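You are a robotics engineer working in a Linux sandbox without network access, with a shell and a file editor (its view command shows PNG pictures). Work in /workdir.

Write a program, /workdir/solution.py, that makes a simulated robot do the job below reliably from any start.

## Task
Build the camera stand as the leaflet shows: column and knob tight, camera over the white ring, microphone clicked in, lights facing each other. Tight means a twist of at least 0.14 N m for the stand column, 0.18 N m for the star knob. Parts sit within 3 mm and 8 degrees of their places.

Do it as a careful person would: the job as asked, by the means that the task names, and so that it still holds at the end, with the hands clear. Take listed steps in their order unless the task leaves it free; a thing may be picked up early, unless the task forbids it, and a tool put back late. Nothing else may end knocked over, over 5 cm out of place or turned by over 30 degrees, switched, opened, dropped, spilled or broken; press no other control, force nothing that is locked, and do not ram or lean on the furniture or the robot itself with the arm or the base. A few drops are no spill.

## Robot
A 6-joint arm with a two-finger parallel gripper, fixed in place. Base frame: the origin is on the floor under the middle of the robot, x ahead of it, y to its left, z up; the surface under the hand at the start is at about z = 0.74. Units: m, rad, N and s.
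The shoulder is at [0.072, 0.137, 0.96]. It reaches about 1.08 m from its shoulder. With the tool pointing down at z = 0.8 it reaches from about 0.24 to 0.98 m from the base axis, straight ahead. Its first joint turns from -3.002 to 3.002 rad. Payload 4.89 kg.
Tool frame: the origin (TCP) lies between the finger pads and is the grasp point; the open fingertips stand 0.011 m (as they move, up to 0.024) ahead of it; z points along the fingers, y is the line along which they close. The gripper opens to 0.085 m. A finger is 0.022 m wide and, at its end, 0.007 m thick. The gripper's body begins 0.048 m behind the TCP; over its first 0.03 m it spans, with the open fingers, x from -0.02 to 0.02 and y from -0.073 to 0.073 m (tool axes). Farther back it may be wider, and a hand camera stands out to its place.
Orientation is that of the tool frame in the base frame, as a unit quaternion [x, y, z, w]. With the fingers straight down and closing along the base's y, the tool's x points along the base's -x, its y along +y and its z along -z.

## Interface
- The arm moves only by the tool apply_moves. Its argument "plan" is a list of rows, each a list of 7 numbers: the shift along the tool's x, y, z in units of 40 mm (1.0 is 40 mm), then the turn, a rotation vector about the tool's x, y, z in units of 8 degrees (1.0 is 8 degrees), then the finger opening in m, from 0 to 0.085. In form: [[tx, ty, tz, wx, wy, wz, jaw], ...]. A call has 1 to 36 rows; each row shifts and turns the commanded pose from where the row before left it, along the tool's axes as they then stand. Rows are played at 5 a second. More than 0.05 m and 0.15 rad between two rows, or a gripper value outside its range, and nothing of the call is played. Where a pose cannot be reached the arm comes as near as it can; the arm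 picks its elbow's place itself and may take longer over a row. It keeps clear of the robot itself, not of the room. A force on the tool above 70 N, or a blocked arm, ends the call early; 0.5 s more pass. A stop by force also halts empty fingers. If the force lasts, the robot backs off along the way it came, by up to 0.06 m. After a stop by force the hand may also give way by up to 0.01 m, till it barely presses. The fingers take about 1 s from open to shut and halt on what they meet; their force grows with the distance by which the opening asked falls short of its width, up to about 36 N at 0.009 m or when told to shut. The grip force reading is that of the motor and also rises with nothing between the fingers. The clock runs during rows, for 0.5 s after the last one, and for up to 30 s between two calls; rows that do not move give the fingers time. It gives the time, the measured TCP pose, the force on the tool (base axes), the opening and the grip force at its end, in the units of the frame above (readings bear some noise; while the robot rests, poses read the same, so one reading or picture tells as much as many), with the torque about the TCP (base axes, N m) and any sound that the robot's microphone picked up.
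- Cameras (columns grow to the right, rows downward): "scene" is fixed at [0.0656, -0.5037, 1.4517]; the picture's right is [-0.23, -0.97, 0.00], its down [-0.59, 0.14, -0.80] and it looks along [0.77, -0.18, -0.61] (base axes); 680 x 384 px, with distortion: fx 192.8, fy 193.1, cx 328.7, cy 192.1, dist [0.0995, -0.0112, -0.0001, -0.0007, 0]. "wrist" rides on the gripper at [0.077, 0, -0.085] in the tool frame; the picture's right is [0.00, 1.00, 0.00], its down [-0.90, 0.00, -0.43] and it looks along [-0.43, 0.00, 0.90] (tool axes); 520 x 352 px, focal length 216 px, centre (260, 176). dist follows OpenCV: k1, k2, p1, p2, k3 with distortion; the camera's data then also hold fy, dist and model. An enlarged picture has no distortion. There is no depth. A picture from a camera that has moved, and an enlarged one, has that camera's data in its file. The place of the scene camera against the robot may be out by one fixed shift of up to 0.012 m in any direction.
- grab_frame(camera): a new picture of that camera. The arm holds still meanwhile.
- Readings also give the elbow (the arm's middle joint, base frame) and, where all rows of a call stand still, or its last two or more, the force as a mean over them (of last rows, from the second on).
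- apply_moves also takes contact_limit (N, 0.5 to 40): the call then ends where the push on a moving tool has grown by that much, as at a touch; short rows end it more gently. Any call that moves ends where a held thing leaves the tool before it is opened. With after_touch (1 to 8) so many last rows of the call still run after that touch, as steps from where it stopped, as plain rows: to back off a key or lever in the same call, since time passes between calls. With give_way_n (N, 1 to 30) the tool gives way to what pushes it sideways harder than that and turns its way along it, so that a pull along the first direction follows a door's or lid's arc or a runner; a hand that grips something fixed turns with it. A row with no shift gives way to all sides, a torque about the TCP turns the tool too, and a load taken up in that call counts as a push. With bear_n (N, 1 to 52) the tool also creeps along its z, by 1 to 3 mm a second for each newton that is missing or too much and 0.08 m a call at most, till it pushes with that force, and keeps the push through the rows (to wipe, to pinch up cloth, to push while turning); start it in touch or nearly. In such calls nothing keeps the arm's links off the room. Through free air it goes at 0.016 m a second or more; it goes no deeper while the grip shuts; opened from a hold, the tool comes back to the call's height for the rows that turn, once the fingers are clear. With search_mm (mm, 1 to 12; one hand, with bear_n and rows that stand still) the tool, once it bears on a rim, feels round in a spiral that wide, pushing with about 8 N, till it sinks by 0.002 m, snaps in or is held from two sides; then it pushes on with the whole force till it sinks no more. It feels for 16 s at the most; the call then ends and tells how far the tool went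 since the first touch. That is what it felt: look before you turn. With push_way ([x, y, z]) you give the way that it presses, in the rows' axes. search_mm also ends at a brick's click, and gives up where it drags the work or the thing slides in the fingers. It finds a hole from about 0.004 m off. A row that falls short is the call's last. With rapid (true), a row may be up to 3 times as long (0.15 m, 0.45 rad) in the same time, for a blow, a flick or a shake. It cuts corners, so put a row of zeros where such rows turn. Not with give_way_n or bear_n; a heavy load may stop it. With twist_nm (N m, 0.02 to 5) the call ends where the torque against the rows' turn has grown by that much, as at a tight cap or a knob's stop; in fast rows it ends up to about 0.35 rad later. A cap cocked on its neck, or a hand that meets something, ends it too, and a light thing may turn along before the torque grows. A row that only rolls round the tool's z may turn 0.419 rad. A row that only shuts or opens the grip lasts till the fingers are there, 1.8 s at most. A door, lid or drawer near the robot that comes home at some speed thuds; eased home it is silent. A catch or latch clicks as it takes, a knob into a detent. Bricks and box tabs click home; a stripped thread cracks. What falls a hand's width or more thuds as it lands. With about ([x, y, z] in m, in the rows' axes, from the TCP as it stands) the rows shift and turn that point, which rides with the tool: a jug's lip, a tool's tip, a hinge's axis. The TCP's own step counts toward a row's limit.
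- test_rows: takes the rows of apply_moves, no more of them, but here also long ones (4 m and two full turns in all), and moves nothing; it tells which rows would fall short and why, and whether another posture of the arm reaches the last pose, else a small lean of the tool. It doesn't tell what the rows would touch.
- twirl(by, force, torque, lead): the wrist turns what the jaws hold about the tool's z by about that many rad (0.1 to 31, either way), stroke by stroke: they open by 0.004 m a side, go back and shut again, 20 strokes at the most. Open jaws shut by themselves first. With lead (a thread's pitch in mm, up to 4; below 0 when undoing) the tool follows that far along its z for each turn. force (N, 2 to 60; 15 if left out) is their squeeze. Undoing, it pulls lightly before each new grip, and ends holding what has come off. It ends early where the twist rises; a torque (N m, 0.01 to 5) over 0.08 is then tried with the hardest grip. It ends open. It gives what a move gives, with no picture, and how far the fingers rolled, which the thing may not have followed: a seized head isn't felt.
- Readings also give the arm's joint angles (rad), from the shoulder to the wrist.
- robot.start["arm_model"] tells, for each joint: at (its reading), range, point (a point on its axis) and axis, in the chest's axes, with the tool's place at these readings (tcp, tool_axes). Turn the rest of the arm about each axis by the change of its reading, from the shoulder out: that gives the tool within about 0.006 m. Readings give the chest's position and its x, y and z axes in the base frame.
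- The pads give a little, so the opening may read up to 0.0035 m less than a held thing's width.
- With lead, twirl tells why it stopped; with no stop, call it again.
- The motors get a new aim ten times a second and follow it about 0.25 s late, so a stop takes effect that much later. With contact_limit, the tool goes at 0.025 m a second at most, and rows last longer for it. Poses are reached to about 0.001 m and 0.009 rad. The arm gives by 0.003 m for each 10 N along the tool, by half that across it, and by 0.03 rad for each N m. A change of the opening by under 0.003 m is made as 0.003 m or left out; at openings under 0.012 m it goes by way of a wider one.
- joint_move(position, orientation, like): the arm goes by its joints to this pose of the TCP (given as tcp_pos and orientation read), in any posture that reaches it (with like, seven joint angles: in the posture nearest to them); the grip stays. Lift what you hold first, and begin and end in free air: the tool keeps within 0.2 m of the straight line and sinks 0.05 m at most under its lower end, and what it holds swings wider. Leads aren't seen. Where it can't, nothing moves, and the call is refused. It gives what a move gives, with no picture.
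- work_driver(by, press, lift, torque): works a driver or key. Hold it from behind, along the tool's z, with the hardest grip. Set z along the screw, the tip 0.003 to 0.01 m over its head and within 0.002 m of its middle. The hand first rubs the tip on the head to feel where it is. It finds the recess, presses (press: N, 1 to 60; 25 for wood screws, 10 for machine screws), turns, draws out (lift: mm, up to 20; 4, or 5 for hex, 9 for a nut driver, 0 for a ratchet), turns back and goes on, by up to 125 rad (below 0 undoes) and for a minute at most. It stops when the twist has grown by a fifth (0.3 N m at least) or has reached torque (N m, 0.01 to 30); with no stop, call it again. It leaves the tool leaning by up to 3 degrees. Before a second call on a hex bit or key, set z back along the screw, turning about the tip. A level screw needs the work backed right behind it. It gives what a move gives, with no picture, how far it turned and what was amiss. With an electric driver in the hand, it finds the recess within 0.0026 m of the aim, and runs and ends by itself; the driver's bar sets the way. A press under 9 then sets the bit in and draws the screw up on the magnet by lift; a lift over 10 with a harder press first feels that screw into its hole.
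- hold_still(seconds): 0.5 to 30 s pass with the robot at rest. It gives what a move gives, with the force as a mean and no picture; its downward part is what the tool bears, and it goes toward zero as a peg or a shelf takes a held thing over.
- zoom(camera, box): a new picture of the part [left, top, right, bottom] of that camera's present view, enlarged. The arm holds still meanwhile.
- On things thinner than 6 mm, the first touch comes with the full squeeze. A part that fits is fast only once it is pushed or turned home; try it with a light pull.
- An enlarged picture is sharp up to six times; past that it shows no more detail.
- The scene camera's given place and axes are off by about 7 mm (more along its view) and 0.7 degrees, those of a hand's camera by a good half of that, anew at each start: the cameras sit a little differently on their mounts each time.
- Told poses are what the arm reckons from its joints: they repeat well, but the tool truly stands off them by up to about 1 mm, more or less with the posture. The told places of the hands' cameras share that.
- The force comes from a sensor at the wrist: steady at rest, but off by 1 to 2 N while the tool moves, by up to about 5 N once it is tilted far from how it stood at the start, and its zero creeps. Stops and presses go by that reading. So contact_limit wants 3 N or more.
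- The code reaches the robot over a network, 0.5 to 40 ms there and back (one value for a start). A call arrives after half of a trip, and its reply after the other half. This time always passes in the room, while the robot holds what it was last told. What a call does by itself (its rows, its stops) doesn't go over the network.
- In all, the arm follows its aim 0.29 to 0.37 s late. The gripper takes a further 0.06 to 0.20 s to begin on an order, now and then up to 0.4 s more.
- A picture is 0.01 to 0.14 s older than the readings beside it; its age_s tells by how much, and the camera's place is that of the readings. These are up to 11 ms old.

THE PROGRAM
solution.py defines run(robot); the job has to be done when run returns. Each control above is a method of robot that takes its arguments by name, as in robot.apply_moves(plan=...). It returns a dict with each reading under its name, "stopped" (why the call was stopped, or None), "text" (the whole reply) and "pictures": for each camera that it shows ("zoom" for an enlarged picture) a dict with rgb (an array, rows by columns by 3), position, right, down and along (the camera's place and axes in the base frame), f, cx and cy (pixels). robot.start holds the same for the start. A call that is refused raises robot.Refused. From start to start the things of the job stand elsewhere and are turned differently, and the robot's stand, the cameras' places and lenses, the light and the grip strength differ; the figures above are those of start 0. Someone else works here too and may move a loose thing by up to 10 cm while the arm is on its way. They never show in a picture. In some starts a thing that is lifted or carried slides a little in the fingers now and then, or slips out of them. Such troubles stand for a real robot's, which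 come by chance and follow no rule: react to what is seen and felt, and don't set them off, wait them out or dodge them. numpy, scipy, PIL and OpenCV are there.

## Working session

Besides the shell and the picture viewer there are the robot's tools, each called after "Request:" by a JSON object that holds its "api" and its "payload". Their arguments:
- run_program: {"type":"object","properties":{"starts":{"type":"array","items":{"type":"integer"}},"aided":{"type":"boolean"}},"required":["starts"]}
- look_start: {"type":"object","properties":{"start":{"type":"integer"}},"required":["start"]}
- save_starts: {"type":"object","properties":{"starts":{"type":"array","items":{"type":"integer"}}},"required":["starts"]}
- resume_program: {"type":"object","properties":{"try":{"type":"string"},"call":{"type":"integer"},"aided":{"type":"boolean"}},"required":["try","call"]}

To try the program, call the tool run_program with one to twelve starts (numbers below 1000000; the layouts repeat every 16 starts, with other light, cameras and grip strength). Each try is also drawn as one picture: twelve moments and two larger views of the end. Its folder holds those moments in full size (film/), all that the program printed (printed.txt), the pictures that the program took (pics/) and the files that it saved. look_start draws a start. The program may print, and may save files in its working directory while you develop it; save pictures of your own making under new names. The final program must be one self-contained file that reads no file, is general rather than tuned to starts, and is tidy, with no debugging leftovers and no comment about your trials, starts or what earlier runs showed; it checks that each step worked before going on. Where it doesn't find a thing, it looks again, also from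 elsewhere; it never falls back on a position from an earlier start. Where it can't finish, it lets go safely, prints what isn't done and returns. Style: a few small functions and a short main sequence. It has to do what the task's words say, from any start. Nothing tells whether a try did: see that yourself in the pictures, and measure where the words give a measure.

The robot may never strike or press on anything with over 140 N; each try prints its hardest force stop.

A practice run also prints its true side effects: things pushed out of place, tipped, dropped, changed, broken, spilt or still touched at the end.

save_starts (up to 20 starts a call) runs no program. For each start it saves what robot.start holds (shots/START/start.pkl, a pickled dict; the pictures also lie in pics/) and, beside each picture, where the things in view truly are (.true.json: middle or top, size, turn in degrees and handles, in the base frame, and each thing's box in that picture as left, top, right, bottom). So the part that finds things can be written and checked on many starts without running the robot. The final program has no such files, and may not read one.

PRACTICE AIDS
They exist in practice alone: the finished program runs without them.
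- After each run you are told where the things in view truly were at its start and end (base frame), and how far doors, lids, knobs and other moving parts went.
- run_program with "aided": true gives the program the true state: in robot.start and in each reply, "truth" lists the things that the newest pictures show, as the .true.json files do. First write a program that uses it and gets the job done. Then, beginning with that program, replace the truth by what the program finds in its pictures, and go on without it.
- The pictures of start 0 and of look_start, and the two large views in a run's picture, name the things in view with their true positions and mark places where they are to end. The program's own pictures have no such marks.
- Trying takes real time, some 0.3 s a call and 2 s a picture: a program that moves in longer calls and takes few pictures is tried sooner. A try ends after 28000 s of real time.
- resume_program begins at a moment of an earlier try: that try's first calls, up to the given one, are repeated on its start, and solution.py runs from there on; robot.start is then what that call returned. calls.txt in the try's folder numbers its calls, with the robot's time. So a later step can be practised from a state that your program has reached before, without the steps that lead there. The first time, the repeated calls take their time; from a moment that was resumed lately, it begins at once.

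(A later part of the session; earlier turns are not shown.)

```bash
cd /workdir; cat src/f_arm.py src/g_plan.py
```

```text
# ---------------------------------------------------------------- the arm

SHOULDER = np.array([0.06, 0, 0.96])
UPPER_ARM, FOREARM, SIDE_OFFSET, WRIST_LINK, TOOL_LENGTH = 0.425, 0.392, 0.1333, 0.1, 0.242
DOWN = turn(np.pi * Y)


def wrist_axes(position, pointing):
    """The wrist centre, the arm's forward and sideways directions and the axis of the second wrist joint."""
    wrist = position - TOOL_LENGTH * pointing - SHOULDER
    heading = np.arctan2(wrist[..., 1], wrist[..., 0]) - np.arcsin(np.minimum(SIDE_OFFSET / length(wrist[..., :2]), 1))
    forward = np.stack([np.cos(heading), np.sin(heading), 0 * heading], -1)
    sideways = np.cross(Z, forward)
    return wrist + SHOULDER, forward, sideways, unit(np.cross(pointing, sideways))


def posture(poses):
    """For tool poses: the room left to the joints' limits (rad), the last joint's angle, and the wrist's and elbow's places."""
    pointing = poses[..., :3, 2]
    wrist, forward, sideways, axis = wrist_axes(poses[..., :3, 3], pointing)
    knuckle = wrist - WRIST_LINK * axis
    out, up = ((knuckle - SHOULDER) * forward).sum(-1), knuckle[..., 2] - SHOULDER[2]
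    cosine = (out ** 2 + up ** 2 - UPPER_ARM ** 2 - FOREARM ** 2) / (2 * UPPER_ARM * FOREARM)
    bend = np.arccos(np.clip(cosine, -1, 1))
    lift = np.arctan2(out, up) - np.arctan2(FOREARM * np.sin(bend), UPPER_ARM + FOREARM * np.cos(bend))
    pitch = lift + bend - np.arctan2(-axis[..., 2], (axis * forward).sum(-1))
    roll = np.arctan2((poses[..., :3, 1] * axis).sum(-1), -(poses[..., :3, 0] * axis).sum(-1))
    room = np.min([bend - 0.25, 2.6 - bend, 3.0 - np.abs(roll), pitch + 0.2, 3.6 - pitch,
                   1.15 - np.abs(np.arcsin(np.clip((pointing * sideways).sum(-1), -1, 1)))], 0)
    elbow = SHOULDER + UPPER_ARM * (np.sin(lift)[..., None] * forward + np.cos(lift)[..., None] * Z)
    return room, roll, np.stack([wrist, knuckle, knuckle - SIDE_OFFSET * sideways, elbow], -2)


def glide(start, end, stride=0.035, swerve=0.11):
    """Poses on a straight line after start up to end; the last joint turns the way that keeps it within its range."""
    rolls = posture(np.array([start, end]))[1]
    count = int(max(length(end[:3, 3] - start[:3, 3]) / stride,
                    (length(swing(start[:3, 2], end[:3, 2])) + abs(rolls[1] - rolls[0])) / swerve)) + 1
    share = np.arange(1, count + 1)[:, None] / count
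    position = start[:3, 3] + share * (end[:3, 3] - start[:3, 3])
    pointing = Rotation.from_rotvec(share * swing(start[:3, 2], end[:3, 2])).apply(start[:3, 2].copy())
    axis, roll = wrist_axes(position, pointing)[3], rolls[0] + share * (rolls[1] - rolls[0])
    closing = np.sin(roll) * axis + np.cos(roll) * np.cross(axis, pointing)
    poses = np.tile(np.eye(4), (count, 1, 1))
    poses[:, :3] = np.stack([np.cross(closing, pointing), closing, pointing, position], -1)
    return poses


class Arm:
    """The robot, driven by absolute poses. aim is the pose that it was last told, pose the one that it reads."""

    def __init__(self, robot):
        self.robot, self.jaw, self.sounds = robot, 0.085, ""
        self.note(robot.start)
        self.aim = self.pose

    def note(self, reply):
        self.reply, self.width = reply, reply["grip_width"]
        self.force = np.array(reply.get("mean force", reply["force"]))
        self.pose = shift(reply["tcp_pos"]) @ turn(Rotation.from_quat(reply["orientation"]).as_rotvec())
        self.height = self.pose[2, 3]
        self.sounds += str(reply.get("heard", ""))
        return reply

    def rows(self, poses):
        rows = []
        for here, there in zip([self.aim, *poses], poses):
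            step, spin = (inverse(here) @ there)[:3, 3], rotation_between(here, there)
            count = int(max(length(step) / 0.049, length(spin) / 0.148)) + 1
            for k in range(count):
                local = turn(-spin * k / count)[:3, :3] @ step
                rows.append([*(local / count / 0.04).tolist(), *(spin / count / (8 * DEG)).tolist(), self.jaw])
        return rows

    def still(self, count):
        return [[0.0] * 6 + [self.jaw]] * count

    def follow(self, poses, **options):
        """Goes through the poses; tells whether it got to the last one without being stopped."""
        rows = self.rows(poses) + self.still(2)
        for first in range(0, len(rows), 36):
            if self.note(self.robot.apply_moves(plan=rows[first:first + 36], **options))["stopped"]:
                self.aim = self.pose
                return False
        self.aim = poses[-1]
        return True

    def travel(self, poses):
        """Moves through free air, where the reading also corrects the reckoned aim."""
        arrived = self.follow(poses)
        miss = self.pose[:3, 3] - self.aim[:3, 3]
        share = 1.0 if length(miss) > 2.5 * MM else 0.3
        self.aim = shift(share * miss) @ self.aim @ turn(share * rotation_between(self.aim, self.pose))
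        return arrived

    def trim(self, goal, point):
        """The arm moves in steps of a millimetre: finds the step that puts a point of the tool frame nearest to its goal."""
        for _ in range(4):
            miss = (carry(self.pose, point) - carry(goal, point)) * [1, 1, 0]
            if length(miss) > 0.55 * MM:
                self.follow([shift(-0.6 * miss) @ self.aim])

    def sink(self, height, force, stride=2.5 * MM):
        """Goes slowly straight down to this height, unless it is borne with this force before; tells whether it got there."""
        drops = np.arange(self.height - height, 0, -stride)[::-1]
        return not len(drops) or self.follow([shift(-drop * Z) @ self.aim for drop in drops], contact_limit=force)

    def press(self, force, **options):
        """Bears straight down with this force and eases off again."""
        self.note(self.robot.apply_moves(plan=self.still(20), bear_n=force, push_way=(-self.pose[2, :3]).tolist(), **options))
        self.aim = shift(-0.2 * MM * force * Z) @ self.pose
        log('pressed', self.force)
        self.ease_off()

    def ease_off(self):
        self.follow([shift((self.pose - self.aim)[2, 3] * Z) @ self.aim])

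    def set_jaw(self, opening):
        self.jaw = float(np.clip(opening, 0, 0.085))
        self.note(self.robot.apply_moves(plan=self.still(4)))

    def picture(self, point, radius):
        """A picture of the wrist camera, enlarged around a point."""
        lens = self.robot.start["pictures"]["wrist"]
        size = np.array(lens["rgb"].shape[1::-1], float)
        local = carry(inverse(self.pose @ CAMERA_MOUNT @ View.mount_error), point)
        middle = local[:2] / local[2] * lens["f"] + [lens["cx"], lens["cy"]]
        half = size / 2 * np.clip(lens["f"] * radius * length(local) / local[2] ** 2 / (size[1] / 2), 1 / 6, 0.9)
        middle = np.clip(middle, half, size - half)
        window = [*(middle - half).tolist(), *(middle + half).tolist()]
        return View(self.robot.zoom(camera="wrist", box=window)["pictures"]["zoom"], self.width)


def viewpoints(point, eye, count=24):
    """Tool poses whose camera stands at the eye and sees the point clear of the fingers, rolled all round."""
    sight = shift(eye) @ turn(swing(-Z, unit(point - eye))) @ DOWN
    return np.array([sight @ turn(k * 2 * np.pi / count * Z) @ turn(12 * DEG * Y) @ shift(-CAMERA_MOUNT[:3, 3])
                     for k in range(count)])


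# ---------------------------------------------------------------- planning

HOME = np.array([0.55, -0.1, 1.05])
FINGER_BALLS = ([(x, 3.75, -z, 4) for x in (-7, 0, 7) for z in (4, 11, 19, 27, 34)] +
                [(x, y, 0, 0) for x in (-11, 11) for y in (0, 7.5)] +
                [(s * x, y, -z, r) for x, y, z, r in ((5, 7, 17, 7), (4, 11, 32, 9), (7, 19, 52, 14)) for s in (1, -1)])
KNUCKLE_BALLS = [(6, 55, -65, 13), (-6, 55, -65, 13)]
BODY_BALLS = [(0, 30, -76, 22), (0, 18, -68, 20), (0, 0, -67, 20),
              (0, 3, -106, 43), (0, 3, -128, 45), (0, 3, -150, 46), (0, 5, -185, 48),
              (82, 4, -95, 24), (55, 0, -112, 17), *[(-42, 7, -z, 16) for z in (86, 97, 108)]]


def hand_balls(jaw):
    """Rows of x, y, z and radius that fill the hand at this opening."""
    fingers = np.array(FINGER_BALLS) * MM + [0, jaw / 2, fingertip(jaw), 0]
    knuckles = np.array(KNUCKLE_BALLS) * MM + [0, 0.08 * jaw, -0.27 * jaw, 0]
    side = np.vstack([fingers, *np.linspace(knuckles, fingers[-2:], 3, endpoint=False), np.array(BODY_BALLS) * MM])
    return np.vstack([side, side * [1, -1, 1, 1]])


def gaps(points, radii, things):
    """For each set of balls: the least gap between them and the things."""
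    gap = np.full(points.shape[:-1], 0.2)
    for thing in things:
        local = carry(inverse(thing.pose), points)
        near = (np.abs(local - thing.shape.middle) < (thing.shape.high - thing.shape.low) / 2 + (radii + 0.03)[:, None]).all(-1)
        gap[near] = np.minimum(gap[near], thing.shape.distance(local[near]))
    return (gap - radii).min(-1)


def clearance(tools, balls, things):
    """How far the balls, which ride on the tool, and the arm's links keep from the things."""
    joints = posture(tools)[2]
    forearm = joints[:, 2:3] + np.array([0.2, 0.4, 0.6])[:, None] * (joints[:, 3:] - joints[:, 2:3])
    points = np.concatenate([carry(tools, balls[:, :3]), joints[:, :3], forearm], 1)
    return gaps(points, np.append(balls[:, 3], [0.07] * 6), things)


Grip = namedtuple("Grip", "poses width cost firm")


@cache
def grips_of(kind):
    """The ways to hold a kind of thing: tool poses in its frame, one for each of its spins that look the same."""
    grips = []
    for hold, lean, depth in ((h, a * DEG, d) for h in kind.holds for a in h.leans for d in (1, 3.5, 6, 10, 15)):
        width = hold.width * MM
        pose = shift([0, hold.along * MM, hold.height * MM]) @ turn(hold.yaw * DEG * Z) @ turn(hold.roll * DEG * X)
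        pose = pose @ DOWN @ turn(lean * Y) @ shift((depth * MM - fingertip(width)) * Z)
        balls = hand_balls(width + 10 * MM)
        if depth + 11 * abs(np.cos(lean)) > 5 and (kind.shape.distance(carry(pose, balls[:, :3])) > balls[:, 3]).all():
            lever = 0 if hold.firm else np.hypot(hold.height - kind.holds[0].height, hold.along - kind.holds[0].along)
            grips.append(Grip(kind.turns @ pose, width, 0.3 * (1 - depth / 15) ** 2 + (lever / 50) ** 2, hold.firm))
    return grips


def rate(tools, width, things, approach):
    """The cost of gripping or letting go at each tool pose; infinite where the hand doesn't fit or reach."""
    costs = np.full(len(tools), np.inf)
    room = np.minimum(posture(tools)[0], posture(approach(tools))[0])
    good = np.flatnonzero((room > 0.06) & (tools[:, 2, 2] < -0.1) & (np.abs(tools[:, 2, 1]) < 0.82))
    if len(good):
        tools, wide = tools[good], hand_balls(width + 10 * MM)
        gap = np.minimum(clearance(tools, np.vstack([hand_balls(width), wide]), things),
                         clearance(approach(tools), wide, things))
        tilt = np.arccos(np.clip(-tools[:, 2, 2], -1, 1))
        costs[good] = (tilt ** 2 + 3 * tools[:, 2, 1] ** 2 + 0.6 * ramp(room[good], 0.5, 0) ** 2 +
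                       0.25 * ramp(gap, 8 * MM, 1 * MM) + 6 * ramp(gap, 1.2 * MM, -1.5 * MM) + np.where(gap < -1.5 * MM, np.inf, 0))
    return costs


def backed_off(tools, distance=0.055):
    return tools @ shift(-distance * Z)


def raised(rise):
    return lambda tools: shift(rise * Z) @ tools


def unlikeness(tools, other):
    """About the square of the angle between each tool pose and another."""
    return 3 - (tools[..., :3, :3] * other[:3, :3]).sum((-1, -2))


def ratings(kind, pose, things, bumps, approach=backed_off, like=DOWN):
    """For each grip: the least cost of holding a thing at a pose, and the spin for it. bumps: tool poses to shun."""
    grips = grips_of(kind)
    tools, widths = pose @ np.array([grip.poses for grip in grips]), np.array([grip.width for grip in grips])
    costs = np.zeros(tools.shape[:2])
    for width in set(widths):
        costs[widths == width] = rate(tools[widths == width].reshape(-1, 4, 4), width, things, approach).reshape(-1, kind.spins)
    costs += 0.01 * posture(tools)[1] ** 2 + 0.02 * unlikeness(tools, like)
    for bump in bumps:
        costs += 1.5 * (length(tools[..., :3, 3] - bump[:3, 3]) < 0.09) * (unlikeness(tools, bump) < 0.3)
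    return costs.min(1), costs.argmin(1)


def spare_room(corners, balls, things):
    """By how much a way keeps clearer of the things than it must; near its ends it may be as close as they are."""
    path = np.concatenate([glide(a, b, 0.01, 0.05) for a, b in zip(corners, corners[1:])])
    ends = np.array([corners[0], corners[-1]])
    if posture(path)[0].min() < min(0.03, posture(ends)[0].min() - 0.02):
        return -np.inf
    need = np.min([np.minimum(gap - 1.5 * MM + 0.15 * length(path[:, :3, 3] - end[:3, 3]), 20 * MM)
                   for gap, end in zip(clearance(ends, balls, things), ends)], 0)
    return (clearance(path, balls, things) - need).min()


def way_out(tool, balls, things):
    """A roomier pose that the tool gets to from a tight place in a straight line."""
    directions = [-tool[:3, 2], *unit(grid([-1, 0, 1], [-1, 0, 1], [0.2, 1]))]
    outs = np.array([shift(far * direction) @ tool for far in (0.05, 0.1) for direction in directions])
    spare = np.array([spare_room([tool, out], balls, things) for out in outs])
    return outs[np.argmax(10 * np.minimum(spare, 0) + np.minimum(clearance(outs, balls, things), 0.03))]


def ways(start, goal):
    """Yields the corners of ways between two poses: the straight one, then ever higher ones."""
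    yield [start, goal]
    for rise, (pull, upright) in product((0, 0.04, 0.09, 0.15, 0.22), ((0, 0), (0.15, 0), (0.3, 0.5), (0.5, 1))):
        height = max(start[2, 3], goal[2, 3]) + rise
        over = [shift([*(end[:3, 3] + pull * (HOME - end[:3, 3]))[:2], height]) @ turn(upright * swing(end[:3, 2], -Z)) @
                shift(-end[:3, 3]) @ end for end in (start, goal)]
        yield [start, *over, goal]


def route(start, goal, balls, things):
    """The corners of a clear way for the tool."""
    best, most = None, -6 * MM
    for tight in (False, True):
        for corners in ways(*(way_out(end, balls, things) if tight else end for end in (start, goal))):
            spare = spare_room([start, *corners, goal], balls, things)
            if spare > most:
                best, most = [*corners, goal], spare
            if spare > 0:
                return best
    if best is None:
        raise Trouble("there is no clear way for the hand")
    return best


def free_spots(things, count):
    """Roomy places on the boards and the base, well within reach."""
    xs, ys = np.arange(-75, 76, 25) * MM, np.arange(-60, 61, 20) * MM
    spots = np.vstack([carry(t.pose, grid(xs, ys, [2 * t.shape.halves[0, 2]])) for t in things if t.kind in SLABS])
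    room = np.min([t.distance(spots + rise * Z) + 3 * rise * (t.kind in SLABS) for t in things for rise in (0.03, 0.1)], 0)
    merit, chosen = np.minimum(room, 0.09) - 0.1 * np.abs(length(spots[:, :2]) - 0.62), []
    for spot in spots[np.argsort(-merit)]:
        if all(length(spot - other) > 0.1 for other in chosen):
            chosen.append(spot)
    return chosen[:count]


def stops(kind, ups, things, count):
    """Poses in which a thing may be set down clear of the others, with one of these sides up."""
    poses = np.array([shift(spot) @ resting(kind.shape, up, yaw)
                      for spot, up, yaw in product(free_spots(things, count), ups, np.arange(8) * 45 * DEG)])
    gap = gaps(carry(raised(6 * MM)(poses), kind.shape.skin), np.zeros(len(kind.shape.skin)), things)
    return poses[gap > min(5 * MM, gap.max() - MM)]
```

```bash
cd /workdir; cat src/h_work.py
```

```text
# ---------------------------------------------------------------- looking, taking and setting down

SEARCH_ORDER = [MIC_BOARD, POST_BOARD, LEAFLET, ARM, COLUMN, CUBE, LIGHT, LIGHT, KNOB, MIC, COLLAR, WASHER, WEIGHT, POST, POST]
SIDE_STEPS = [[(-80, 0, 0), (-70, 0, -40), (60, 0, -20), (-50, 0, -90), (0, 0, -80)],
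              [(x, side * 70, z) for x, z in ((-30, -10), (0, -30), (-50, -60)) for side in (1, -1)]]
SURE = 0.4


class Worker:
    """The robot together with what it knows of the table."""

    def __init__(self, robot):
        self.robot, self.arm = robot, Arm(robot)
        self.room = Thing(ROOM, shift([0.65, -0.15, TABLE]))
        self.built, self.lying, self.doubted, self.bumps = [], [], [], []
        self.held = self.grip_pose = None

    def around(self, *without):
        return [thing for thing in self.built + self.lying if thing not in (self.held, *without)]

    def obstacles(self, *without):
        return [self.room, *self.around(*without)]

    def in_hand(self, tool):
        """A list of what the hand holds, as it would stand with the tool at this pose."""
        return [Thing(self.held.kind, tool @ inverse(self.grip_pose))] if self.held else []

    def balls(self):
        """Balls that fill the hand and what it holds."""
        skins = [thing.skin() for thing in self.in_hand(np.eye(4))]
        return np.vstack([hand_balls(self.arm.width), *[np.column_stack([skin, np.full(len(skin), MM)]) for skin in skins]])

    def go(self, goal):
        """Moves through free air."""
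        for corner in route(self.arm.aim, goal, self.balls(), self.obstacles()):
            if length(corner - self.arm.aim).max() > 1e-3 and not self.arm.travel(glide(self.arm.aim, corner)):
                reason = self.arm.reply["stopped"]
                self.arm.set_jaw(self.arm.jaw)
                self.check_grip()
                self.bumps.append(self.arm.aim)
                raise Lost(f"the arm was stopped on its way: {reason}")
            self.check_grip()

    def check_grip(self):
        if self.held and self.arm.width < 3 * MM:
            name, self.held = self.held.kind.name, None
            self.arm.follow([raised(0.05)(self.arm.aim)], contact_limit=10)
            raise Lost(f"the {name} slipped out of the fingers")

    def picture(self, point, radius):
        view = self.arm.picture(point, radius)
        view.held = self.in_hand(self.arm.pose)
        return view

    def look(self, point, eye, radius, heading=None):
        """A picture of a point from the eye, or from as near to it as the hand can come."""
        like = self.arm.aim if heading is None else turn(heading * DEG * Z) @ DOWN
        tools = np.concatenate([viewpoints(point, eye + pull * (HOME + 0.1 * Z - eye)) for pull in np.arange(6) * 0.1])
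        costs = np.repeat(np.arange(6), len(tools) // 6) + [length(rotation_between(like, tool)) for tool in tools]
        costs += 100 * ((posture(tools)[0] < 0.1) | (clearance(tools, self.balls(), self.obstacles()) < 0.02))
        if costs.min() > 100:
            raise Trouble("there is no place to look from")
        self.go(tools[costs.argmin()])
        return self.picture(point, radius)

    def find_base(self):
        """Finds the base, and with it how the camera sits on the hand; returns the pictures."""
        for side in (-0.15, -0.15, -0.4, 0.15, -0.15):
            View.mount_error = np.eye(4)
            views = [self.look(np.array([0.65, side, TABLE]), np.array([0.5, side + y, 1.2]), 0.3, 0) for y in (0.1, -0.1)]
            base = find(BASE, Volume(views, (0.68, -0.1), (0.42, 0.6)), views, [])[0]
            middle = base.pose[:3, 3]
            if base.score > 0.35:
                views = [self.look(middle, middle + [x, y, 0.36], 0.15, heading)
                         for x, y, heading in ((-0.12, 0, 0), (0, 0.1, 90), (0.05, 0, 180), (0, -0.1, -90))]
                spot = carry(calibrate(*base, views), np.array([*WHITE_RING, 18]) * MM)
                views += [self.look(spot, spot + 0.2 * Z, 0.06, heading) for heading in (-90, 90)]
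                base.pose = calibrate(*base, views)
                scores = [agreement(*base, [view]) for view in views]
                log('calibrated', base.pose[:3, 3], np.array(scores), me())
                if min(scores) > 0.45:
                    self.built, self.room.pose = [base], shift(middle)
                    return views
        raise Trouble("the base is nowhere to be seen")

    def overview(self, attempt=0):
        """Pictures of the whole table, from other places at each attempt."""
        middle, step = self.room.pose[:3, 3], 0.06 * ((attempt + 1) % 3 - 1)
        sides = np.array([0.45, 0.22, 0, -0.22, -0.45]) + step
        views = [self.look(middle + [-0.04, y, 0], middle + [-0.18 + step, 0.9 * y, 0.42], 0.22, 0) for y in sides]
        views += [self.look(middle + [0.17, y, 0], middle + [0.11 - step, 0.9 * y, 0.43], 0.22, 180) for y in sides[::-1]]
        return views + [self.look(middle + [0.4, y, 0.05], middle + [0.05, y / 2, 0.42], 0.3, 180) for y in (0.05, -0.3)]

    def take_stock(self):
        """Finds the base and all parts; the wide pictures refine what is known of the camera."""
        near, wide = self.find_base(), self.overview()
        self.built[0].pose = calibrate(*self.built[0], near + wide)
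        log('recalibrated', me())
        self.identify(wide)

    def identify(self, views, known=()):
        """Finds everything that is neither built in yet nor known; what shows but faintly has to fit in with the rest."""
        volume = Volume(views, self.room.pose[:2, 3] + [0.1, 0], (0.44, 0.68))
        self.move_built(find(BASE, volume, views, self.built[1:], [self.built[0].pose])[0].pose)
        check('base', self.built[0])
        wanted, before, self.lying = list(SEARCH_ORDER), self.lying, list(known)
        for thing in self.built[1:] + self.lying:
            wanted.remove(thing.kind)
        for least, order in ((SURE, 1), (0.25, -1)):
            for kind in wanted[::order]:
                hints = self.hints(kind, views) + [thing.pose for thing in before if thing.kind is kind]
                tried = find(kind, volume, views, self.around(), hints, self.doubted)
                if not tried or tried[0].score < 0.25:
                    continue
                thing = tried[0] if kind in FURNITURE else polish(tried[0], views, self.around())
                if thing.score > least or kind in FURNITURE:
                    self.lying.append(thing)
                    wanted.remove(kind)
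                    check('found', self.lying[-1], least, [round(float(t.score), 2) for t in tried if length(t.middle - self.lying[-1].middle) > .02][:1])

    def hints(self, kind, views):
        """Poses that are worth trying for a kind of thing, beside those that the search finds."""
        if kind is ARM:
            return list(propped_arms(views, self.room.pose[:3, 3], self.around()))
        boards = [thing for thing in self.lying if thing.kind is POST_BOARD and kind is POST]
        return [board.pose @ shift(np.array([*at, 8]) * MM) for board in boards for at in POST_HOLDERS]

    def move_built(self, base_pose):
        motion = base_pose @ inverse(self.built[0].pose)
        for thing in self.built:
            thing.pose = motion @ thing.pose

    def close_ups(self, thing, tool, point, radius):
        """Pictures of a thing round a point, from two sides of a tool pose and last from that pose."""
        skin = thing.skin(400)
        near, hand, poses = skin[length(skin - point) < radius], hand_shape(self.arm.width), []
        leaned = [turn_about(point, angle * DEG * unit(np.cross(Z, SHOULDER - point))) @ tool for angle in (0, 10, 20)]
        for offsets in SIDE_STEPS:
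            tools = np.array([start @ shift(np.array(offset) * MM) for start in leaned for offset in offsets])
            tools = tools[(posture(tools)[0] > 0.05) & (clearance(tools, self.balls(), self.obstacles()) > 8 * MM)]
            shown = [unhidden(near, (t @ CAMERA_MOUNT)[:3, 3], [(hand, t), *self.in_hand(t), *self.around(thing)], 2.5 * MM)
                     for t in tools]
            poses += [tools[np.argmax(np.mean(shown, 1) - 0.03 * np.arange(len(tools)))]] if shown else []
        views = []
        for pose in [*poses, tool]:
            self.go(pose)
            views.append(self.picture(point, radius))
        return views

    def inspect(self, thing, tool):
        """Measures a thing from close by, ending at this tool pose."""
        views = self.close_ups(thing, tool, thing.middle, thing.shape.radius + 8 * MM)
        seen = polish(thing, views, self.around(thing))
        check('inspect', seen, (seen.middle - thing.middle) / MM)
        if seen.score < SURE or agreement(*seen, views[-1:], self.around(thing), few=0) < 0.5 * seen.score:
            self.doubted.append(Thing(thing.kind, thing.pose))
            raise Lost(f"the {thing.kind.name} is not where it was")
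        thing.pose = seen.pose

    def choose_grip(self, thing, goal, rise):
        """How to take a thing: (grip, spin for taking, spin for setting down, the pose to set it down in first or None)."""
        kind, things, grips = thing.kind, self.obstacles(thing), grips_of(thing.kind)
        own = np.array([grip.cost for grip in grips])
        taking, spins = ratings(kind, thing.pose, things, self.bumps, like=self.arm.aim)
        placing, last_spins = ratings(kind, goal, things, self.bumps, raised(rise))
        placing += [0 if grip.firm else 4 for grip in grips]
        direct = own + taking + placing
        options = [(direct.min(), direct.argmin(), last_spins, None)]
        for stop in stops(kind, kind.rests, self.around(thing), 2) if direct.min() > 2.5 else ():
            setting, stop_spins = ratings(kind, stop, things, self.bumps, raised(0.04))
            first, second = own + taking + setting, min((own + setting + placing).min(), 6 - 2 * stop[2, 2])
            options.append((first.min() + second + 0.5, first.argmin(), stop_spins, stop))
        cost, index, last_spins, stop = min(options, key=lambda option: option[0])
        if not np.isfinite(cost):
            self.doubted.append(Thing(kind, thing.pose))
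            raise Lost(f"the {kind.name} can't be gripped where it lies")
        log('grip', kind.name, round(cost, 2), 'direct', round(direct.min(), 2), 'lean', round(np.arccos(-grips[index].poses[0][2, 2]) / DEG), 'stop', None if stop is None else stop[:3, 2:].T.round(3).tolist())
        return grips[index], spins[index], last_spins[index], stop

    def take(self, thing, goal, rise):
        """Picks a thing up so that it can be put at the goal, setting it down on the way where it has to be gripped anew."""
        for _ in range(4):
            self.arm.set_jaw(0.085)
            grip, spin, _, _ = self.choose_grip(thing, goal, rise)
            for _ in range(2):
                self.inspect(thing, backed_off(thing.pose @ grip.poses[spin]))
                grip, spin, last_spin, stop = self.choose_grip(thing, goal, rise)
                if length(rotation_between(self.arm.aim, thing.pose @ grip.poses[spin])) < 50 * DEG:
                    break
            self.grasp(thing, grip, spin, last_spin)
            if stop is None:
                return
            self.set_down(stop)
        raise Trouble(f"the {thing.kind.name} could not be brought into the right grip")

    def grasp(self, thing, grip, spin, last_spin):
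        """Grips a thing and lifts it; one that hangs askew on the stand is set straight first."""
        tool, arm = thing.pose @ grip.poses[spin], self.arm
        openings = grip.width + np.array([20, 16, 13, 10]) * MM
        arm.jaw = max(openings, key=lambda jaw: sum(min(clearance(tool[None], hand_balls(jaw), [other])[0], 2.5 * MM)
                                                    for other in self.around(thing)))
        self.go(backed_off(tool, 0.04))
        if not arm.follow([tool], contact_limit=6) and length(arm.pose[:3, 3] - tool[:3, 3]) > 3 * MM:
            self.bumps.append(arm.aim)
            arm.follow([backed_off(tool)])
            raise Lost(f"the fingers met something on the way to the {thing.kind.name}")
        arm.set_jaw(0)
        log('grasped', arm.width, grip.width, arm.force, (inverse(tool) @ arm.pose)[:3, 3] / MM)
        if not -4 * MM < arm.width - grip.width < 2.5 * MM:
            self.let_go(grip.width)
            raise Lost(f"the fingers missed the {thing.kind.name}")
        miss = inverse(tool) @ arm.pose
        self.held, self.grip_pose = thing, grip.poses[last_spin] @ miss @ shift(-miss[1, 3] * Y)
        if thing.pose[2, 3] > TABLE + 0.06 and thing.pose[2, 2] > 0.9:
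            arm.follow([turn_about(thing.pose[:3, 3], swing(thing.pose[:3, 2], Z)) @ arm.aim], contact_limit=12)
        self.lift(grip.poses[spin] @ miss)

    def lift(self, grip_pose):
        """Raises the held thing till it is clear of everything."""
        skin = Thing(self.held.kind, self.arm.pose @ inverse(grip_pose)).skin()
        rise = next((r for r in (0.035, 0.05, 0.07) if gaps(skin + r * Z, np.zeros(len(skin)), self.around()) > 6 * MM), 0.07)
        self.arm.follow([shift(rise * Z) @ self.arm.aim], contact_limit=25)
        self.check_grip()

    def measure_held(self, margin=0.03):
        """Sees how the held thing sits in the fingers. One picture tells little, so a slide must fit better by a margin."""
        thing, = self.in_hand(self.arm.pose)
        view = self.arm.picture(thing.middle, min(thing.shape.radius + 8 * MM, 0.09))
        centre, axes = carry(self.grip_pose, (fingertip(self.arm.width) - 6 * MM) * Z), view.tool[:3, :3]
        step = min(3 * MM / length(thing.shape.skin - centre).max(), 8 * DEG)
        guesses = [shift(-slide * Z) @ turn_about(carry(thing.pose, centre), pivot * axes[:, 1]) @ thing.pose
                   for slide, pivot in product(np.arange(-3, 16, 3) * MM, np.arange(-35 * DEG, 35 * DEG, step))]
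        guesses.sort(key=lambda pose: -agreement(thing.shape, pose, [view], width=1.2 * MM))
        firm, loose = ([slide, 0.5 * MM, slide, 0.007, pivot, 0.007] for slide, pivot in ((0.5 * MM, 0.02), (2 * MM, step)))
        tried = [fit(thing.shape, pose, [view], slack, 3 * MM, (), axes, centre)
                 for pose, slack in [(thing.pose, firm), (thing.pose, loose), *[(guess, loose) for guess in guesses[:10]]]]
        scores = np.array([agreement(thing.shape, pose, [view], width=0.4 * MM) for pose in tried])
        raw = scores.copy()
        scores[:2] = scores[:2] * [1.15, 1] + [0.06, 0] + margin
        seen = Thing(thing.kind, tried[scores.argmax()]); seen.score = raw[scores.argmax()]
        check('held', seen, scores.argmax(), np.r_[raw[:2], raw.max()].round(2), (carry(seen.pose, centre) - carry(thing.pose, centre)) @ axes / MM, rotation_between(thing.pose, seen.pose) @ thing.pose[:3, :3].T @ axes / DEG)
        self.grip_pose = inverse(tried[scores.argmax()]) @ view.tool

    def let_go(self, width=0.0):
        """Opens the fingers a little and draws the hand back."""
        for thing in self.in_hand(self.arm.pose):
            self.held.pose, self.held = thing.pose, None
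        self.arm.set_jaw(max(self.arm.width, width) + 14 * MM)
        self.arm.follow([backed_off(self.arm.aim)], contact_limit=12)

    def set_down(self, pose):
        self.go(shift(0.035 * Z) @ pose @ self.grip_pose)
        self.measure_held(0.14)
        self.go(shift(0.02 * Z) @ pose @ self.grip_pose)
        self.arm.sink((pose @ self.grip_pose)[2, 3] - 8 * MM, 4)
        log('set down', (self.in_hand(self.arm.pose)[0].pose[:3, 3] - pose[:3, 3]) / MM, self.arm.force)
        self.let_go()

    def put_aside(self):
        """Sets the held thing down in a free place, if need be leaning as it is held."""
        held, = self.in_hand(self.arm.pose)
        for ups in (held.kind.rests, [held.pose[2, :3]]):
            poses = (stops(held.kind, ups, self.around(), 4)[:, None] @ held.kind.turns).reshape(-1, 4, 4)
            costs = rate(poses @ self.grip_pose, self.arm.width, self.obstacles(), raised(0.04)) - 0.5 * poses[:, 2, 2]
            if np.isfinite(costs.min()):
                return self.set_down(poses[costs.argmin()])
        raise Trouble(f"there is no place to put the {held.kind.name}")
```

```bash
cd /workdir; cat src/i_job.py; cat dev/x_log.py; cat dev/e12.py
```

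```text
# ---------------------------------------------------------------- the leaflet's steps

Thread = namedtuple("Thread", "pitch twist tool_height width")
Step = namedtuple("Step", "kind parent seat depth thread")
THREAD_LENGTH = 6 * MM
DABS = sorted((((1.5 * i + 0.75 * (j % 2)) * MM, 1.3 * j * MM) for i, j in product(range(-4, 5), range(-2, 3))),
              key=lambda dab: np.hypot(dab[0], 1.7 * dab[1]))[:23]


def step(kind, parent, at, height, depth, yaw=0, thread=None):
    """A part goes onto built thing number parent; it sinks by depth from where the two first meet."""
    return Step(kind, parent, shift(np.array([*at, height]) * MM) @ turn(yaw * DEG * Z), depth * MM, thread)


STEPS = [step(COLUMN, 0, STUD, 25, 12, thread=Thread(1.5, 0.14, 141 * MM, 30 * MM)),
         step(COLLAR, 1, (0, 0), 130, 55),
         step(ARM, 1, (0, 0), 146, 39),
         step(WASHER, 1, (0, 0), 164, 21),
         step(KNOB, 1, (0, 0), 173, 12, thread=Thread(1.25, 0.18, 35 * MM, 42 * MM)),
         step(WEIGHT, 3, PIN, 14, 20),
         step(CUBE, 3, CRADLE, -4, 22),
         step(MIC, 3, JACK, 15, 9),
         step(POST, 0, SOCKETS[0], 18.5, 22.5),
         step(POST, 0, SOCKETS[1], 18.5, 22.5),
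         step(LIGHT, 9, (0, 0), 85, 15, yaw=-90),
         step(LIGHT, 10, (0, 0), 85, 15, yaw=90)]


def line_up(worker, step):
    """Brings the held part just over its place, measuring both; returns the tool's pose for the seated part."""
    parent, mouth = worker.built[step.parent], carry(step.seat, step.depth * Z)
    others, above = worker.around(parent), raised(step.depth + 0.02)
    views = worker.close_ups(parent, above(parent.pose @ step.seat @ worker.grip_pose), carry(parent.pose, mouth), 0.04)
    slack = [2 * MM, 2 * MM, 0.7 * MM, 0.002, 0.002, 0.01 if parent.kind in (ARM, POST) else 0.002]
    pose = fit(*parent, views, slack, 4 * MM, others, centre=mouth)
    score = agreement(parent.shape, pose, views, others)
    seen = Thing(parent.kind, pose); seen.score = score
    check('parent', seen, (carry(pose, mouth) - carry(parent.pose, mouth)) / MM, round(rotation_between(parent.pose, pose)[2] / DEG, 1))
    if score < 0.35:
        raise Lost(f"the {parent.kind.name} is not where it was")
    worker.move_built(shift((carry(pose, mouth) - carry(parent.pose, mouth)) * [1, 1, 0]) @ worker.built[0].pose)
    worker.measure_held()
    seated = pose @ step.seat @ worker.grip_pose
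    if rate(seated[None], worker.arm.width, worker.obstacles(), above)[0] > 12:
        raise Trouble(f"the {step.kind.name} doesn't sit in the fingers as it should")
    worker.go(raised(step.depth + 8 * MM)(seated))
    worker.arm.trim(seated, inverse(worker.grip_pose)[:3, 3])
    log('trimmed', ((worker.arm.pose - seated) @ inverse(worker.grip_pose))[:3, 3] / MM)
    return seated


def lower(worker, step, seated):
    """Lowers the held part into its place; where it meets a rim, it is dabbed round about. Tells whether it went in.

    A part that has slid out of the fingers a little is home too early: it then shows by not getting away sideways.
    """
    arm, over, lowest, bound = worker.arm, worker.arm.aim, np.inf, 0
    arm.sounds = ""
    rest, across = seated[2, 3] + THREAD_LENGTH * bool(step.thread), unit(seated[:3, 1] * [1, 1, 0])
    for forth, side in DABS:
        if forth or side:
            arm.follow([raised(3 * MM)(arm.aim)])
            aside = shift(forth * np.cross(across, Z) + side * across + (arm.aim - over)[2, 3] * Z) @ over
            bound += not arm.follow([aside], contact_limit=5) or arm.height < seated[2, 3] + step.depth - 2 * MM
        if arm.sink(min(seated[2, 3] + step.depth, lowest) - 3 * MM, 7, MM):
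            arm.sink(rest - 6 * MM, 8)
        log('lowered', (arm.pose - seated)[:3, 3] / MM, arm.force, bound)
        if rest + 3 * MM < arm.height < lowest - 0.7 * MM:
            arm.press(9, give_way_n=2)
            log('searched', (arm.pose - seated)[:3, 3] / MM, arm.force)
        worker.check_grip()
        lowest = min(lowest, arm.height)
        if step.kind is MIC and (arm.height < rest + 5 * MM or bound > 4 or "snap" in arm.sounds):
            return click_in(arm)
        if (arm.height < rest + 3.5 * MM or bound > 4) and (not step.thread or is_caught(arm)):
            arm.ease_off()
            return True
    return False


def is_caught(arm):
    """Feels whether the held part is on its stud: then it can't be moved sideways."""
    low = arm.aim
    arm.follow([raised(1.5 * MM)(low)])
    caught = not arm.follow([arm.aim @ shift(k * 0.5 * MM * Y) for k in range(1, 9)], contact_limit=4)
    log('caught', caught, (inverse(low) @ arm.pose)[:3, 3] / MM, arm.force)
    arm.follow([raised(1.5 * MM)(low), low])
    return caught


def click_in(arm):
    """Pushes a plug till it is heard to click or holds against a light pull."""
    for force in (18, 24):
        if "snap" not in arm.sounds:
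            arm.press(force)
        if "snap" in arm.sounds:
            return True
        pushed, height = arm.aim, arm.height
        arm.follow([raised(k * MM)(pushed) for k in range(1, 6)], contact_limit=6)
        holds = arm.height < height + 1.5 * MM
        log('pull', holds, arm.force, (arm.height - height) / MM)
        arm.follow([pushed])
        if holds:
            return True
    return False


def screw_tight(worker, part, thread):
    """Runs a part down its thread from above, and feels with a last stroke that it is tight."""
    arm = worker.arm
    tools = np.array([part.pose @ turn(k * 15 * DEG * Z) @ shift(thread.tool_height * Z) @ DOWN for k in range(24)])
    tool = tools[np.abs(posture(tools)[1]).argmin()]
    arm.jaw = thread.width + 16 * MM
    worker.go(backed_off(tool, 0.035))
    arm.follow([tool], contact_limit=8)
    for _ in range(5):
        reply = arm.note(worker.robot.twirl(by=25, force=30, torque=1.3 * thread.twist, lead=thread.pitch))
        arm.aim, arm.jaw = arm.pose, arm.width
        if reply["stopped"] and feels_tight(arm, thread):
            return worker.let_go(thread.width)
    worker.let_go(thread.width)
    raise Trouble(f"the {part.kind.name} doesn't get tight")


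def feels_tight(arm, thread):
    arm.follow(glide(arm.aim, arm.aim @ turn(-posture(arm.aim)[1] * Z)))
    before = arm.reply["moment"][2]
    arm.set_jaw(0)
    stopped = not arm.follow([arm.aim @ turn(k * 2.5 * DEG * Z) for k in range(1, 15)], twist_nm=2 * thread.twist)
    log('tight?', stopped, arm.reply['moment'][2] - before, arm.width)
    return abs(arm.width - thread.width) < 4 * MM and (stopped or abs(arm.reply["moment"][2] - before) > 1.3 * thread.twist)


def misfit(part, seat):
    """How far a part stands from its seat: sideways, upwards, and by what angle."""
    offset = part.pose[:3, 3] - seat[:3, 3]
    angle = min(length(rotation_between(pose, seat)) for pose in part.pose @ part.kind.turns)
    if part.kind.spins > 4:
        angle = length(swing(part.pose[:3, 2], Z))
    return length(offset[:2]), offset[2], angle


def is_seated(part, seat, high=0.0):
    sideways, upwards, angle = misfit(part, seat)
    return sideways < 4 * MM and -3.5 * MM < upwards < 3 * MM + high and angle < 8 * DEG


def mount(worker, step):
    """Does one step of the leaflet, from wherever its part is now."""
    seat = worker.built[step.parent].pose @ step.seat
    parts = [worker.held] if worker.held else [thing for thing in worker.lying if thing.kind is step.kind]
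    if not parts:
        raise Lost(f"the {step.kind.name} is nowhere to be seen")
    part = min(parts, key=lambda thing: (not is_seated(thing, seat, THREAD_LENGTH), -thing.middle[2].round(2), -thing.score))
    if worker.held or step.kind is MIC or not is_seated(part, seat, THREAD_LENGTH * bool(step.thread)):
        if not worker.held:
            worker.take(part, seat, step.depth + 0.02)
        if not lower(worker, step, line_up(worker, step)):
            worker.lift(worker.grip_pose)
            raise Trouble(f"the {step.kind.name} didn't go into its place")
        worker.let_go()
        seat = worker.built[step.parent].pose @ step.seat
        if step.thread:
            worker.inspect(part, worker.arm.aim)
    else:
        worker.look(part.middle, part.middle + [-0.08, 0, 0.1 + part.shape.radius], part.shape.radius)
    if step.thread and is_seated(part, seat, THREAD_LENGTH):
        part.pose = raised(misfit(part, seat)[1])(seat)
        screw_tight(worker, part, step.thread)
        part.pose = seat
    if step.kind is not MIC:
        worker.inspect(part, worker.arm.aim)
        log('misfit', np.array(misfit(part, seat)) / [MM, MM, DEG])
        if not is_seated(part, seat):
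            raise Trouble(f"the {step.kind.name} doesn't sit in its place")
    part.pose = seat
    worker.lying.remove(part)
    worker.built.append(part)


def measure_arm(worker):
    """Measures how far the camera arm is turned from the white ring."""
    column, beam = worker.built[1], worker.built[3]
    cradle, seat, others = carry(beam.pose, np.array([*CRADLE, 9]) * MM), column.pose @ STEPS[2].seat, worker.around(beam)
    views = [worker.look(cradle, cradle + beam.pose[:3, :3] @ [x, 0, 0.23], 0.07) for x in (-0.06, 0.06)]
    guesses = sorted((beam.pose @ turn(angle * DEG * Z) for angle in np.arange(-30, 31, 1.5)),
                     key=lambda pose: -agreement(beam.shape, pose, views, others, 2 * MM))
    slack = [0.5 * MM] * 3 + [0.03, 0.03, 0.05]
    pose = max((fit(beam.shape, pose, views, slack, 5 * MM, others, centre=0 * Z) for pose in guesses[:3]),
               key=lambda pose: agreement(beam.shape, pose, views, others))
    seen = Thing(ARM, pose); seen.score = agreement(beam.shape, pose, views, others)
    check('arm yaw', seen, round(rotation_between(seat, pose)[2] / DEG, 2))
    if agreement(beam.shape, pose, views, others) < SURE:
        raise Lost("the camera arm is not where it was")
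    angle = rotation_between(seat, pose)[2]
    beam.pose = seat @ turn(angle * Z)
    for thing, step in zip(worker.built[1:], STEPS):
        if step.parent == 3:
            thing.pose = beam.pose @ step.seat
    return angle


def align_arm(worker):
    """Swings the camera arm over the white ring, with a finger against its cradle."""
    arm, beam, play = worker.arm, worker.built[3], 5 * MM
    for attempt in range(4):
        angle = measure_arm(worker)
        if abs(angle) < (0.8 + 0.5 * attempt) * DEG:
            return
        arm.jaw = 52 * MM + 2 * play
        tools = np.array([beam.pose @ shift(np.array([*CRADLE, 4]) * MM + fingertip(arm.jaw) * Z) @ turn(yaw * DEG * Z) @ DOWN
                          for yaw in (90, 270)])
        tool = tools[rate(tools, 52 * MM, worker.obstacles(), backed_off).argmin()]
        sweep = -angle - np.sign(angle) * play / length(np.array(CRADLE) * MM)
        worker.go(backed_off(tool))
        if arm.follow([tool], contact_limit=5):
            shares = np.linspace(0, 1, int(abs(sweep) / (0.6 * DEG)) + 2)
            arm.follow([turn_about(beam.pose[:3, 3], share * sweep * Z) @ tool for share in shares], contact_limit=6)
        arm.set_jaw(0.075)
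        arm.follow([backed_off(arm.aim)], contact_limit=8)
        beam.pose = beam.pose @ turn(-angle * Z)
    raise Trouble("the camera arm doesn't swing over the white ring")


def caught_on_stand(worker):
    """A list with the next part in it, if that has fallen onto its place and stayed there."""
    for step in STEPS[len(worker.built) - 1:][:1]:
        kind, seat = step.kind, worker.built[step.parent].pose @ step.seat
        middle = carry(seat, kind.shape.middle + step.depth / 2 * Z)
        views = [worker.look(middle, middle + [x, y, 0.25], kind.shape.radius + 0.03)
                 for x, y in ((-0.14, 0.1), (-0.14, -0.1), (0.04, 0))]
        rises, yaws = np.arange(0, step.depth + 0.012, 4 * MM), range(-28, 29, 4) if kind.spins < ROUND else [0]
        guesses = [raised(rise)(seat) @ turn(yaw * DEG * Z) for rise, yaw in product(rises, yaws)]
        guesses.sort(key=lambda pose: -agreement(kind.shape, pose, views, worker.built, 2 * MM))
        part = max((polish(Thing(kind, pose), views, worker.built) for pose in guesses[:3]), key=lambda thing: thing.score)
        check('perched', part)
        doubted = any(other.kind is kind and alike(kind, part.pose, other.pose) for other in worker.doubted[-1:])
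        if part.score > 0.45 and not doubted:
            return [part]
    return []


def persist(worker, job, *arguments):
    """Tries a job till it works, looking over the table anew where something was lost."""
    lost = False
    for attempt in range(12):
        try:
            if lost:
                worker.identify(worker.overview(attempt), [worker.held] if worker.held else caught_on_stand(worker))
            if worker.held and attempt % 2 == 0:
                worker.put_aside()
            if attempt and len(worker.built) > 3:
                measure_arm(worker)
            return job(worker, *arguments)
        except (Trouble, worker.robot.Refused) as trouble:
            print(f"Trouble: {trouble}.")
            log('TROUBLE', trouble)
            lost = isinstance(trouble, Lost)
    raise Trouble("the same step failed again and again")


def build(worker):
    if not worker.built:
        worker.take_stock()
    for step in STEPS[len(worker.built) - 1:]:
        dump(worker, str(len(worker.built)) + ' ' + step.kind.name)
        persist(worker, mount, step)
        if step.kind in (WASHER, KNOB, MIC) or step is STEPS[-1]:
            persist(worker, align_arm)


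def withdraw(worker):
    """Sets down whatever is still held, and takes the hand clear."""
    with suppress(Trouble, worker.robot.Refused):
        if worker.held:
            worker.put_aside()
    if worker.held:
        worker.arm.sink(TABLE, 5)
        worker.let_go()
    with suppress(Trouble, worker.robot.Refused):
        worker.go(shift(HOME + 0.08 * Z) @ DOWN)


def run(robot):
    worker = Worker(robot)
    try:
        build(worker)
        print("The camera stand is built.")
    except (Trouble, robot.Refused) as trouble:
        left = [step.kind.name for step in STEPS[max(len(worker.built) - 1, 0):]]
        print(f"Not done: {trouble}. Still to be mounted: {', '.join(left) or 'nothing'}.")
    finally:
        withdraw(worker)


import json, os, pickle, time
np.set_printoptions(precision=4, suppress=True, linewidth=200)
CALLS = [0, 0.0]; SEEN = {}; LAST = []; TRUE = {}; NOW = ['']
def me(): return np.r_[View.mount_error[:3,3]/MM, Rotation.from_matrix(View.mount_error[:3,:3]).as_rotvec()/DEG].round(2)
def log(*a):
    with open('log.txt', 'a') as f: print(f'[{CALLS[0]} {CALLS[1]:.0f}s]', *[np.round(x, 3 if abs(x).max() < 1.5 else 1) if isinstance(x, np.ndarray) else x for x in a], file=f)
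class Spy:
    def __init__(self, robot): self.r = robot; self.start = robot.start; self.Refused = robot.Refused; [SEEN.setdefault(t['name'], []).append(t['centre']) for t in robot.start.get('truth', []) if t['centre'] not in SEEN.get(t['name'], [])]
    def __getattr__(self, name):
        def call(**kw):
            r = getattr(self.r, name)(**kw); CALLS[0] += 1; CALLS[1] = r.get('time_s', CALLS[1])
            if (r.get('stopped') and 'as much as was asked' not in r['text']) or name == 'twirl' or 'heard' in r or 'bear_n' in kw:
                log('  <', {k: v for k, v in kw.items() if k not in ('plan', 'push_way')}, ' | '.join(l.replace('the force on the tool changed by as much as was asked; the commanded pose now lies on the row\'s line, as far along as the tool got', 'touch') for l in r['text'].split('\n') if not l.startswith(('time_s', 'orientation', 'joint', 'elbow', 'chest', 'truth', 'finger_force', 'tcp', 'moment', 'grip'))))
            if name in ('zoom', 'grab_frame'): LAST[:] = r.get('truth', [])
            for t in r.get('truth', []) if name in ('zoom', 'grab_frame') else []:
                old = SEEN.setdefault(t['name'], []); TRUE[t['name'], tuple(t['centre'])] = (CALLS[0], t)
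                if not any(length(np.array(t['centre']) - o) < .004 for o in old):
                    if len(old) >= 1 + (t['name'] in ('lamp post', 'film light')) and t['name'] != NOW[0]: log('   MOVED', t['name'], t['centre'], t.get('yaw'), t.get('tilt'))
                    old.append(t['centre'])
            return r
        return call
KINDS = {k.name: k for k in list(globals().values()) if isinstance(k, Kind)}
def dump(w, name):
    d = dict(mount=View.mount_error, aim=w.arm.aim, jaw=w.arm.jaw, room=w.room.pose, built=[(t.kind.name, t.pose) for t in w.built], lying=[(t.kind.name, t.pose) for t in w.lying], call=CALLS[0], held=w.held and (w.lying.index(w.held), w.grip_pose))
    pickle.dump(d, open(f'state_{name.split()[0]}.pkl', 'wb')); log('===== STATE', name); NOW[0] = name.split(' ', 1)[-1]
def restore(w, f):
    d = pickle.load(open(f, 'rb')); View.mount_error = d['mount']; w.arm.aim = d['aim']; w.arm.jaw = d['jaw']; w.room.pose = d['room']; CALLS[0] = d['call']
    w.built = [Thing(KINDS[n], p) for n, p in d['built']]; w.lying = [Thing(KINDS[n], p) for n, p in d['lying']]
    if d.get('held'): w.held, w.grip_pose = w.lying[d['held'][0]], d['held'][1]
NAMES = {'base': 'stand base', 'white board': 'white parts', 'cream board': 'cream parts'}
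def check(tag, th, *more):
    name = NAMES.get(th.kind.name, th.kind.name); since = CALLS[0] - (1 if tag == 'held' else 45 if tag in ('found', 'base') else 7)
    T = [t for (n, c), (k, t) in TRUE.items() if name in n and k > since and 'yaw' in t]; tilt = np.arccos(np.clip(th.pose[2, 2], -1, 1)) / DEG; err = f'at {th.middle.round(3)} tilt {tilt:.0f}'
    if T:
        t = min(T, key=lambda t: length(th.middle - t['centre'])); e = (th.middle - t['centre']) / MM
        if th.kind in FURNITURE: e[2] = 0
        dy = (np.arctan2(th.pose[1, 0], th.pose[0, 0]) / DEG - t['yaw'] + 180 / th.kind.spins) % (360 / th.kind.spins) - 180 / th.kind.spins
        err = f"err {e.round(1)} tilt {tilt:.0f}v{t['tilt']}" + (f' yaw {dy:.1f}' if th.kind.spins < 6 and tilt < 30 else '') + (' BAD' if length(e) > 4 or abs(tilt - t['tilt']) > 8 else '')
    log(tag, th.kind.name, round(float(th.score), 2), err, *more)
def final(w):
    b = w.built[0].pose; w.held = None; w.arm.set_jaw(.085); w.look(b[:3, 3] + .1 * Z, b[:3, 3] + [-.12, 0, .48], .22, 0)
    T = [t for t in LAST if 'stand base' in t['name']]
    if not T: return
    B = shift([*T[0]['centre'][:2], TABLE]) @ turn(T[0]['yaw'] * DEG * Z); poses = [b]; out = []
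    for st in STEPS:
        p = poses[st.parent] @ st.seat; poses.append(p); m = carry(p, st.kind.shape.middle)
        T = [t for t in LAST if t['name'] == st.kind.name]
        if not T: out.append(st.kind.name + ' unseen'); continue
        t = min(T, key=lambda t: length(m - t['centre'])); e = (t['centre'] - m) / MM; n = st.kind.spins
        dy = (t['yaw'] - np.arctan2(p[1, 0], p[0, 0]) / DEG + 180 / n) % (360 / n) - 180 / n if n < 6 else 0
        out.append(f"{st.kind.name.split()[-1]} {length(e):.1f}" + (f" dz{e[2]:.1f}" if abs(e[2]) > 1 else '') + (f" y{dy:.0f}" if abs(dy) > 1 else '') + (f" t{t['tilt']}" if t['tilt'] > 1 else '') + (' FAIL' if length(e) > 3.2 or abs(dy) > 6 or t['tilt'] > 6 else ''))
    log('FINAL', ', '.join(out))
def tell(w, *names):
    r = w.robot.grab_frame(camera='scene'); r2 = w.robot.grab_frame(camera='wrist')
    for t in r.get('truth', []) + r2.get('truth', []):
        if any(n in t['name'] for n in names): log('TRUTH', t['name'], t['centre'], t.get('yaw'), t.get('tilt'), t.get('foot_top_z'))
def harness(body, state=None):
    def run(robot):
        import traceback
        robot = Spy(robot)
        if 'wrist' not in robot.start.get('pictures', {}):
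            pics = robot.grab_frame(camera='wrist')['pictures']
            robot.start = {**robot.start, **({} if 'tcp_pos' in robot.start else robot.hold_still(seconds=.5)), 'pictures': pics}
        n = CALLS[0]; w = Worker(robot)
        if state: restore(w, '/workdir/runs/' + state); CALLS[0] += n
        try: body(w)
        except Exception: log('CRASH', traceback.format_exc()[-900:])
        try: withdraw(w); final(w)
        except Exception: log(traceback.format_exc()[-500:])
        log('END', round(time.process_time()), 's cpu')
    return run
def body(w):
    rng=np.random.default_rng(int(w.robot.start['pictures']['wrist']['rgb'].sum())); left={}; plain=w.arm.travel
    def travel(poses):
        n=len(w.built)
        if CALLS[0]>1250: w.arm.travel=plain; raise RuntimeError('enough')
        if w.held and left.setdefault(n,2 if w.held.kind is ARM else 0 if rng.random()<.5 else 1)>0 and rng.random()<.3:
            left[n]-=1; k=rng.integers(len(poses)); rows=w.arm.rows(poses[:k+3])[-36:]
            if len(poses[:k+3])<=30:
                for r in rows[max(len(rows)-3,0):]: r[6]=min(w.arm.width+.012,.085)
                w.arm.note(w.robot.apply_moves(plan=rows+[[0.]*6+[rows[-1][6]]]*2 if len(rows)<35 else rows)); w.arm.aim=w.arm.pose
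                log('DROP',w.held.kind.name,w.in_hand(w.arm.pose)[0].middle)
                w.arm.set_jaw(0); return True
        return plain(poses)
    w.arm.travel=travel
    build(w)
run=harness(body)
```

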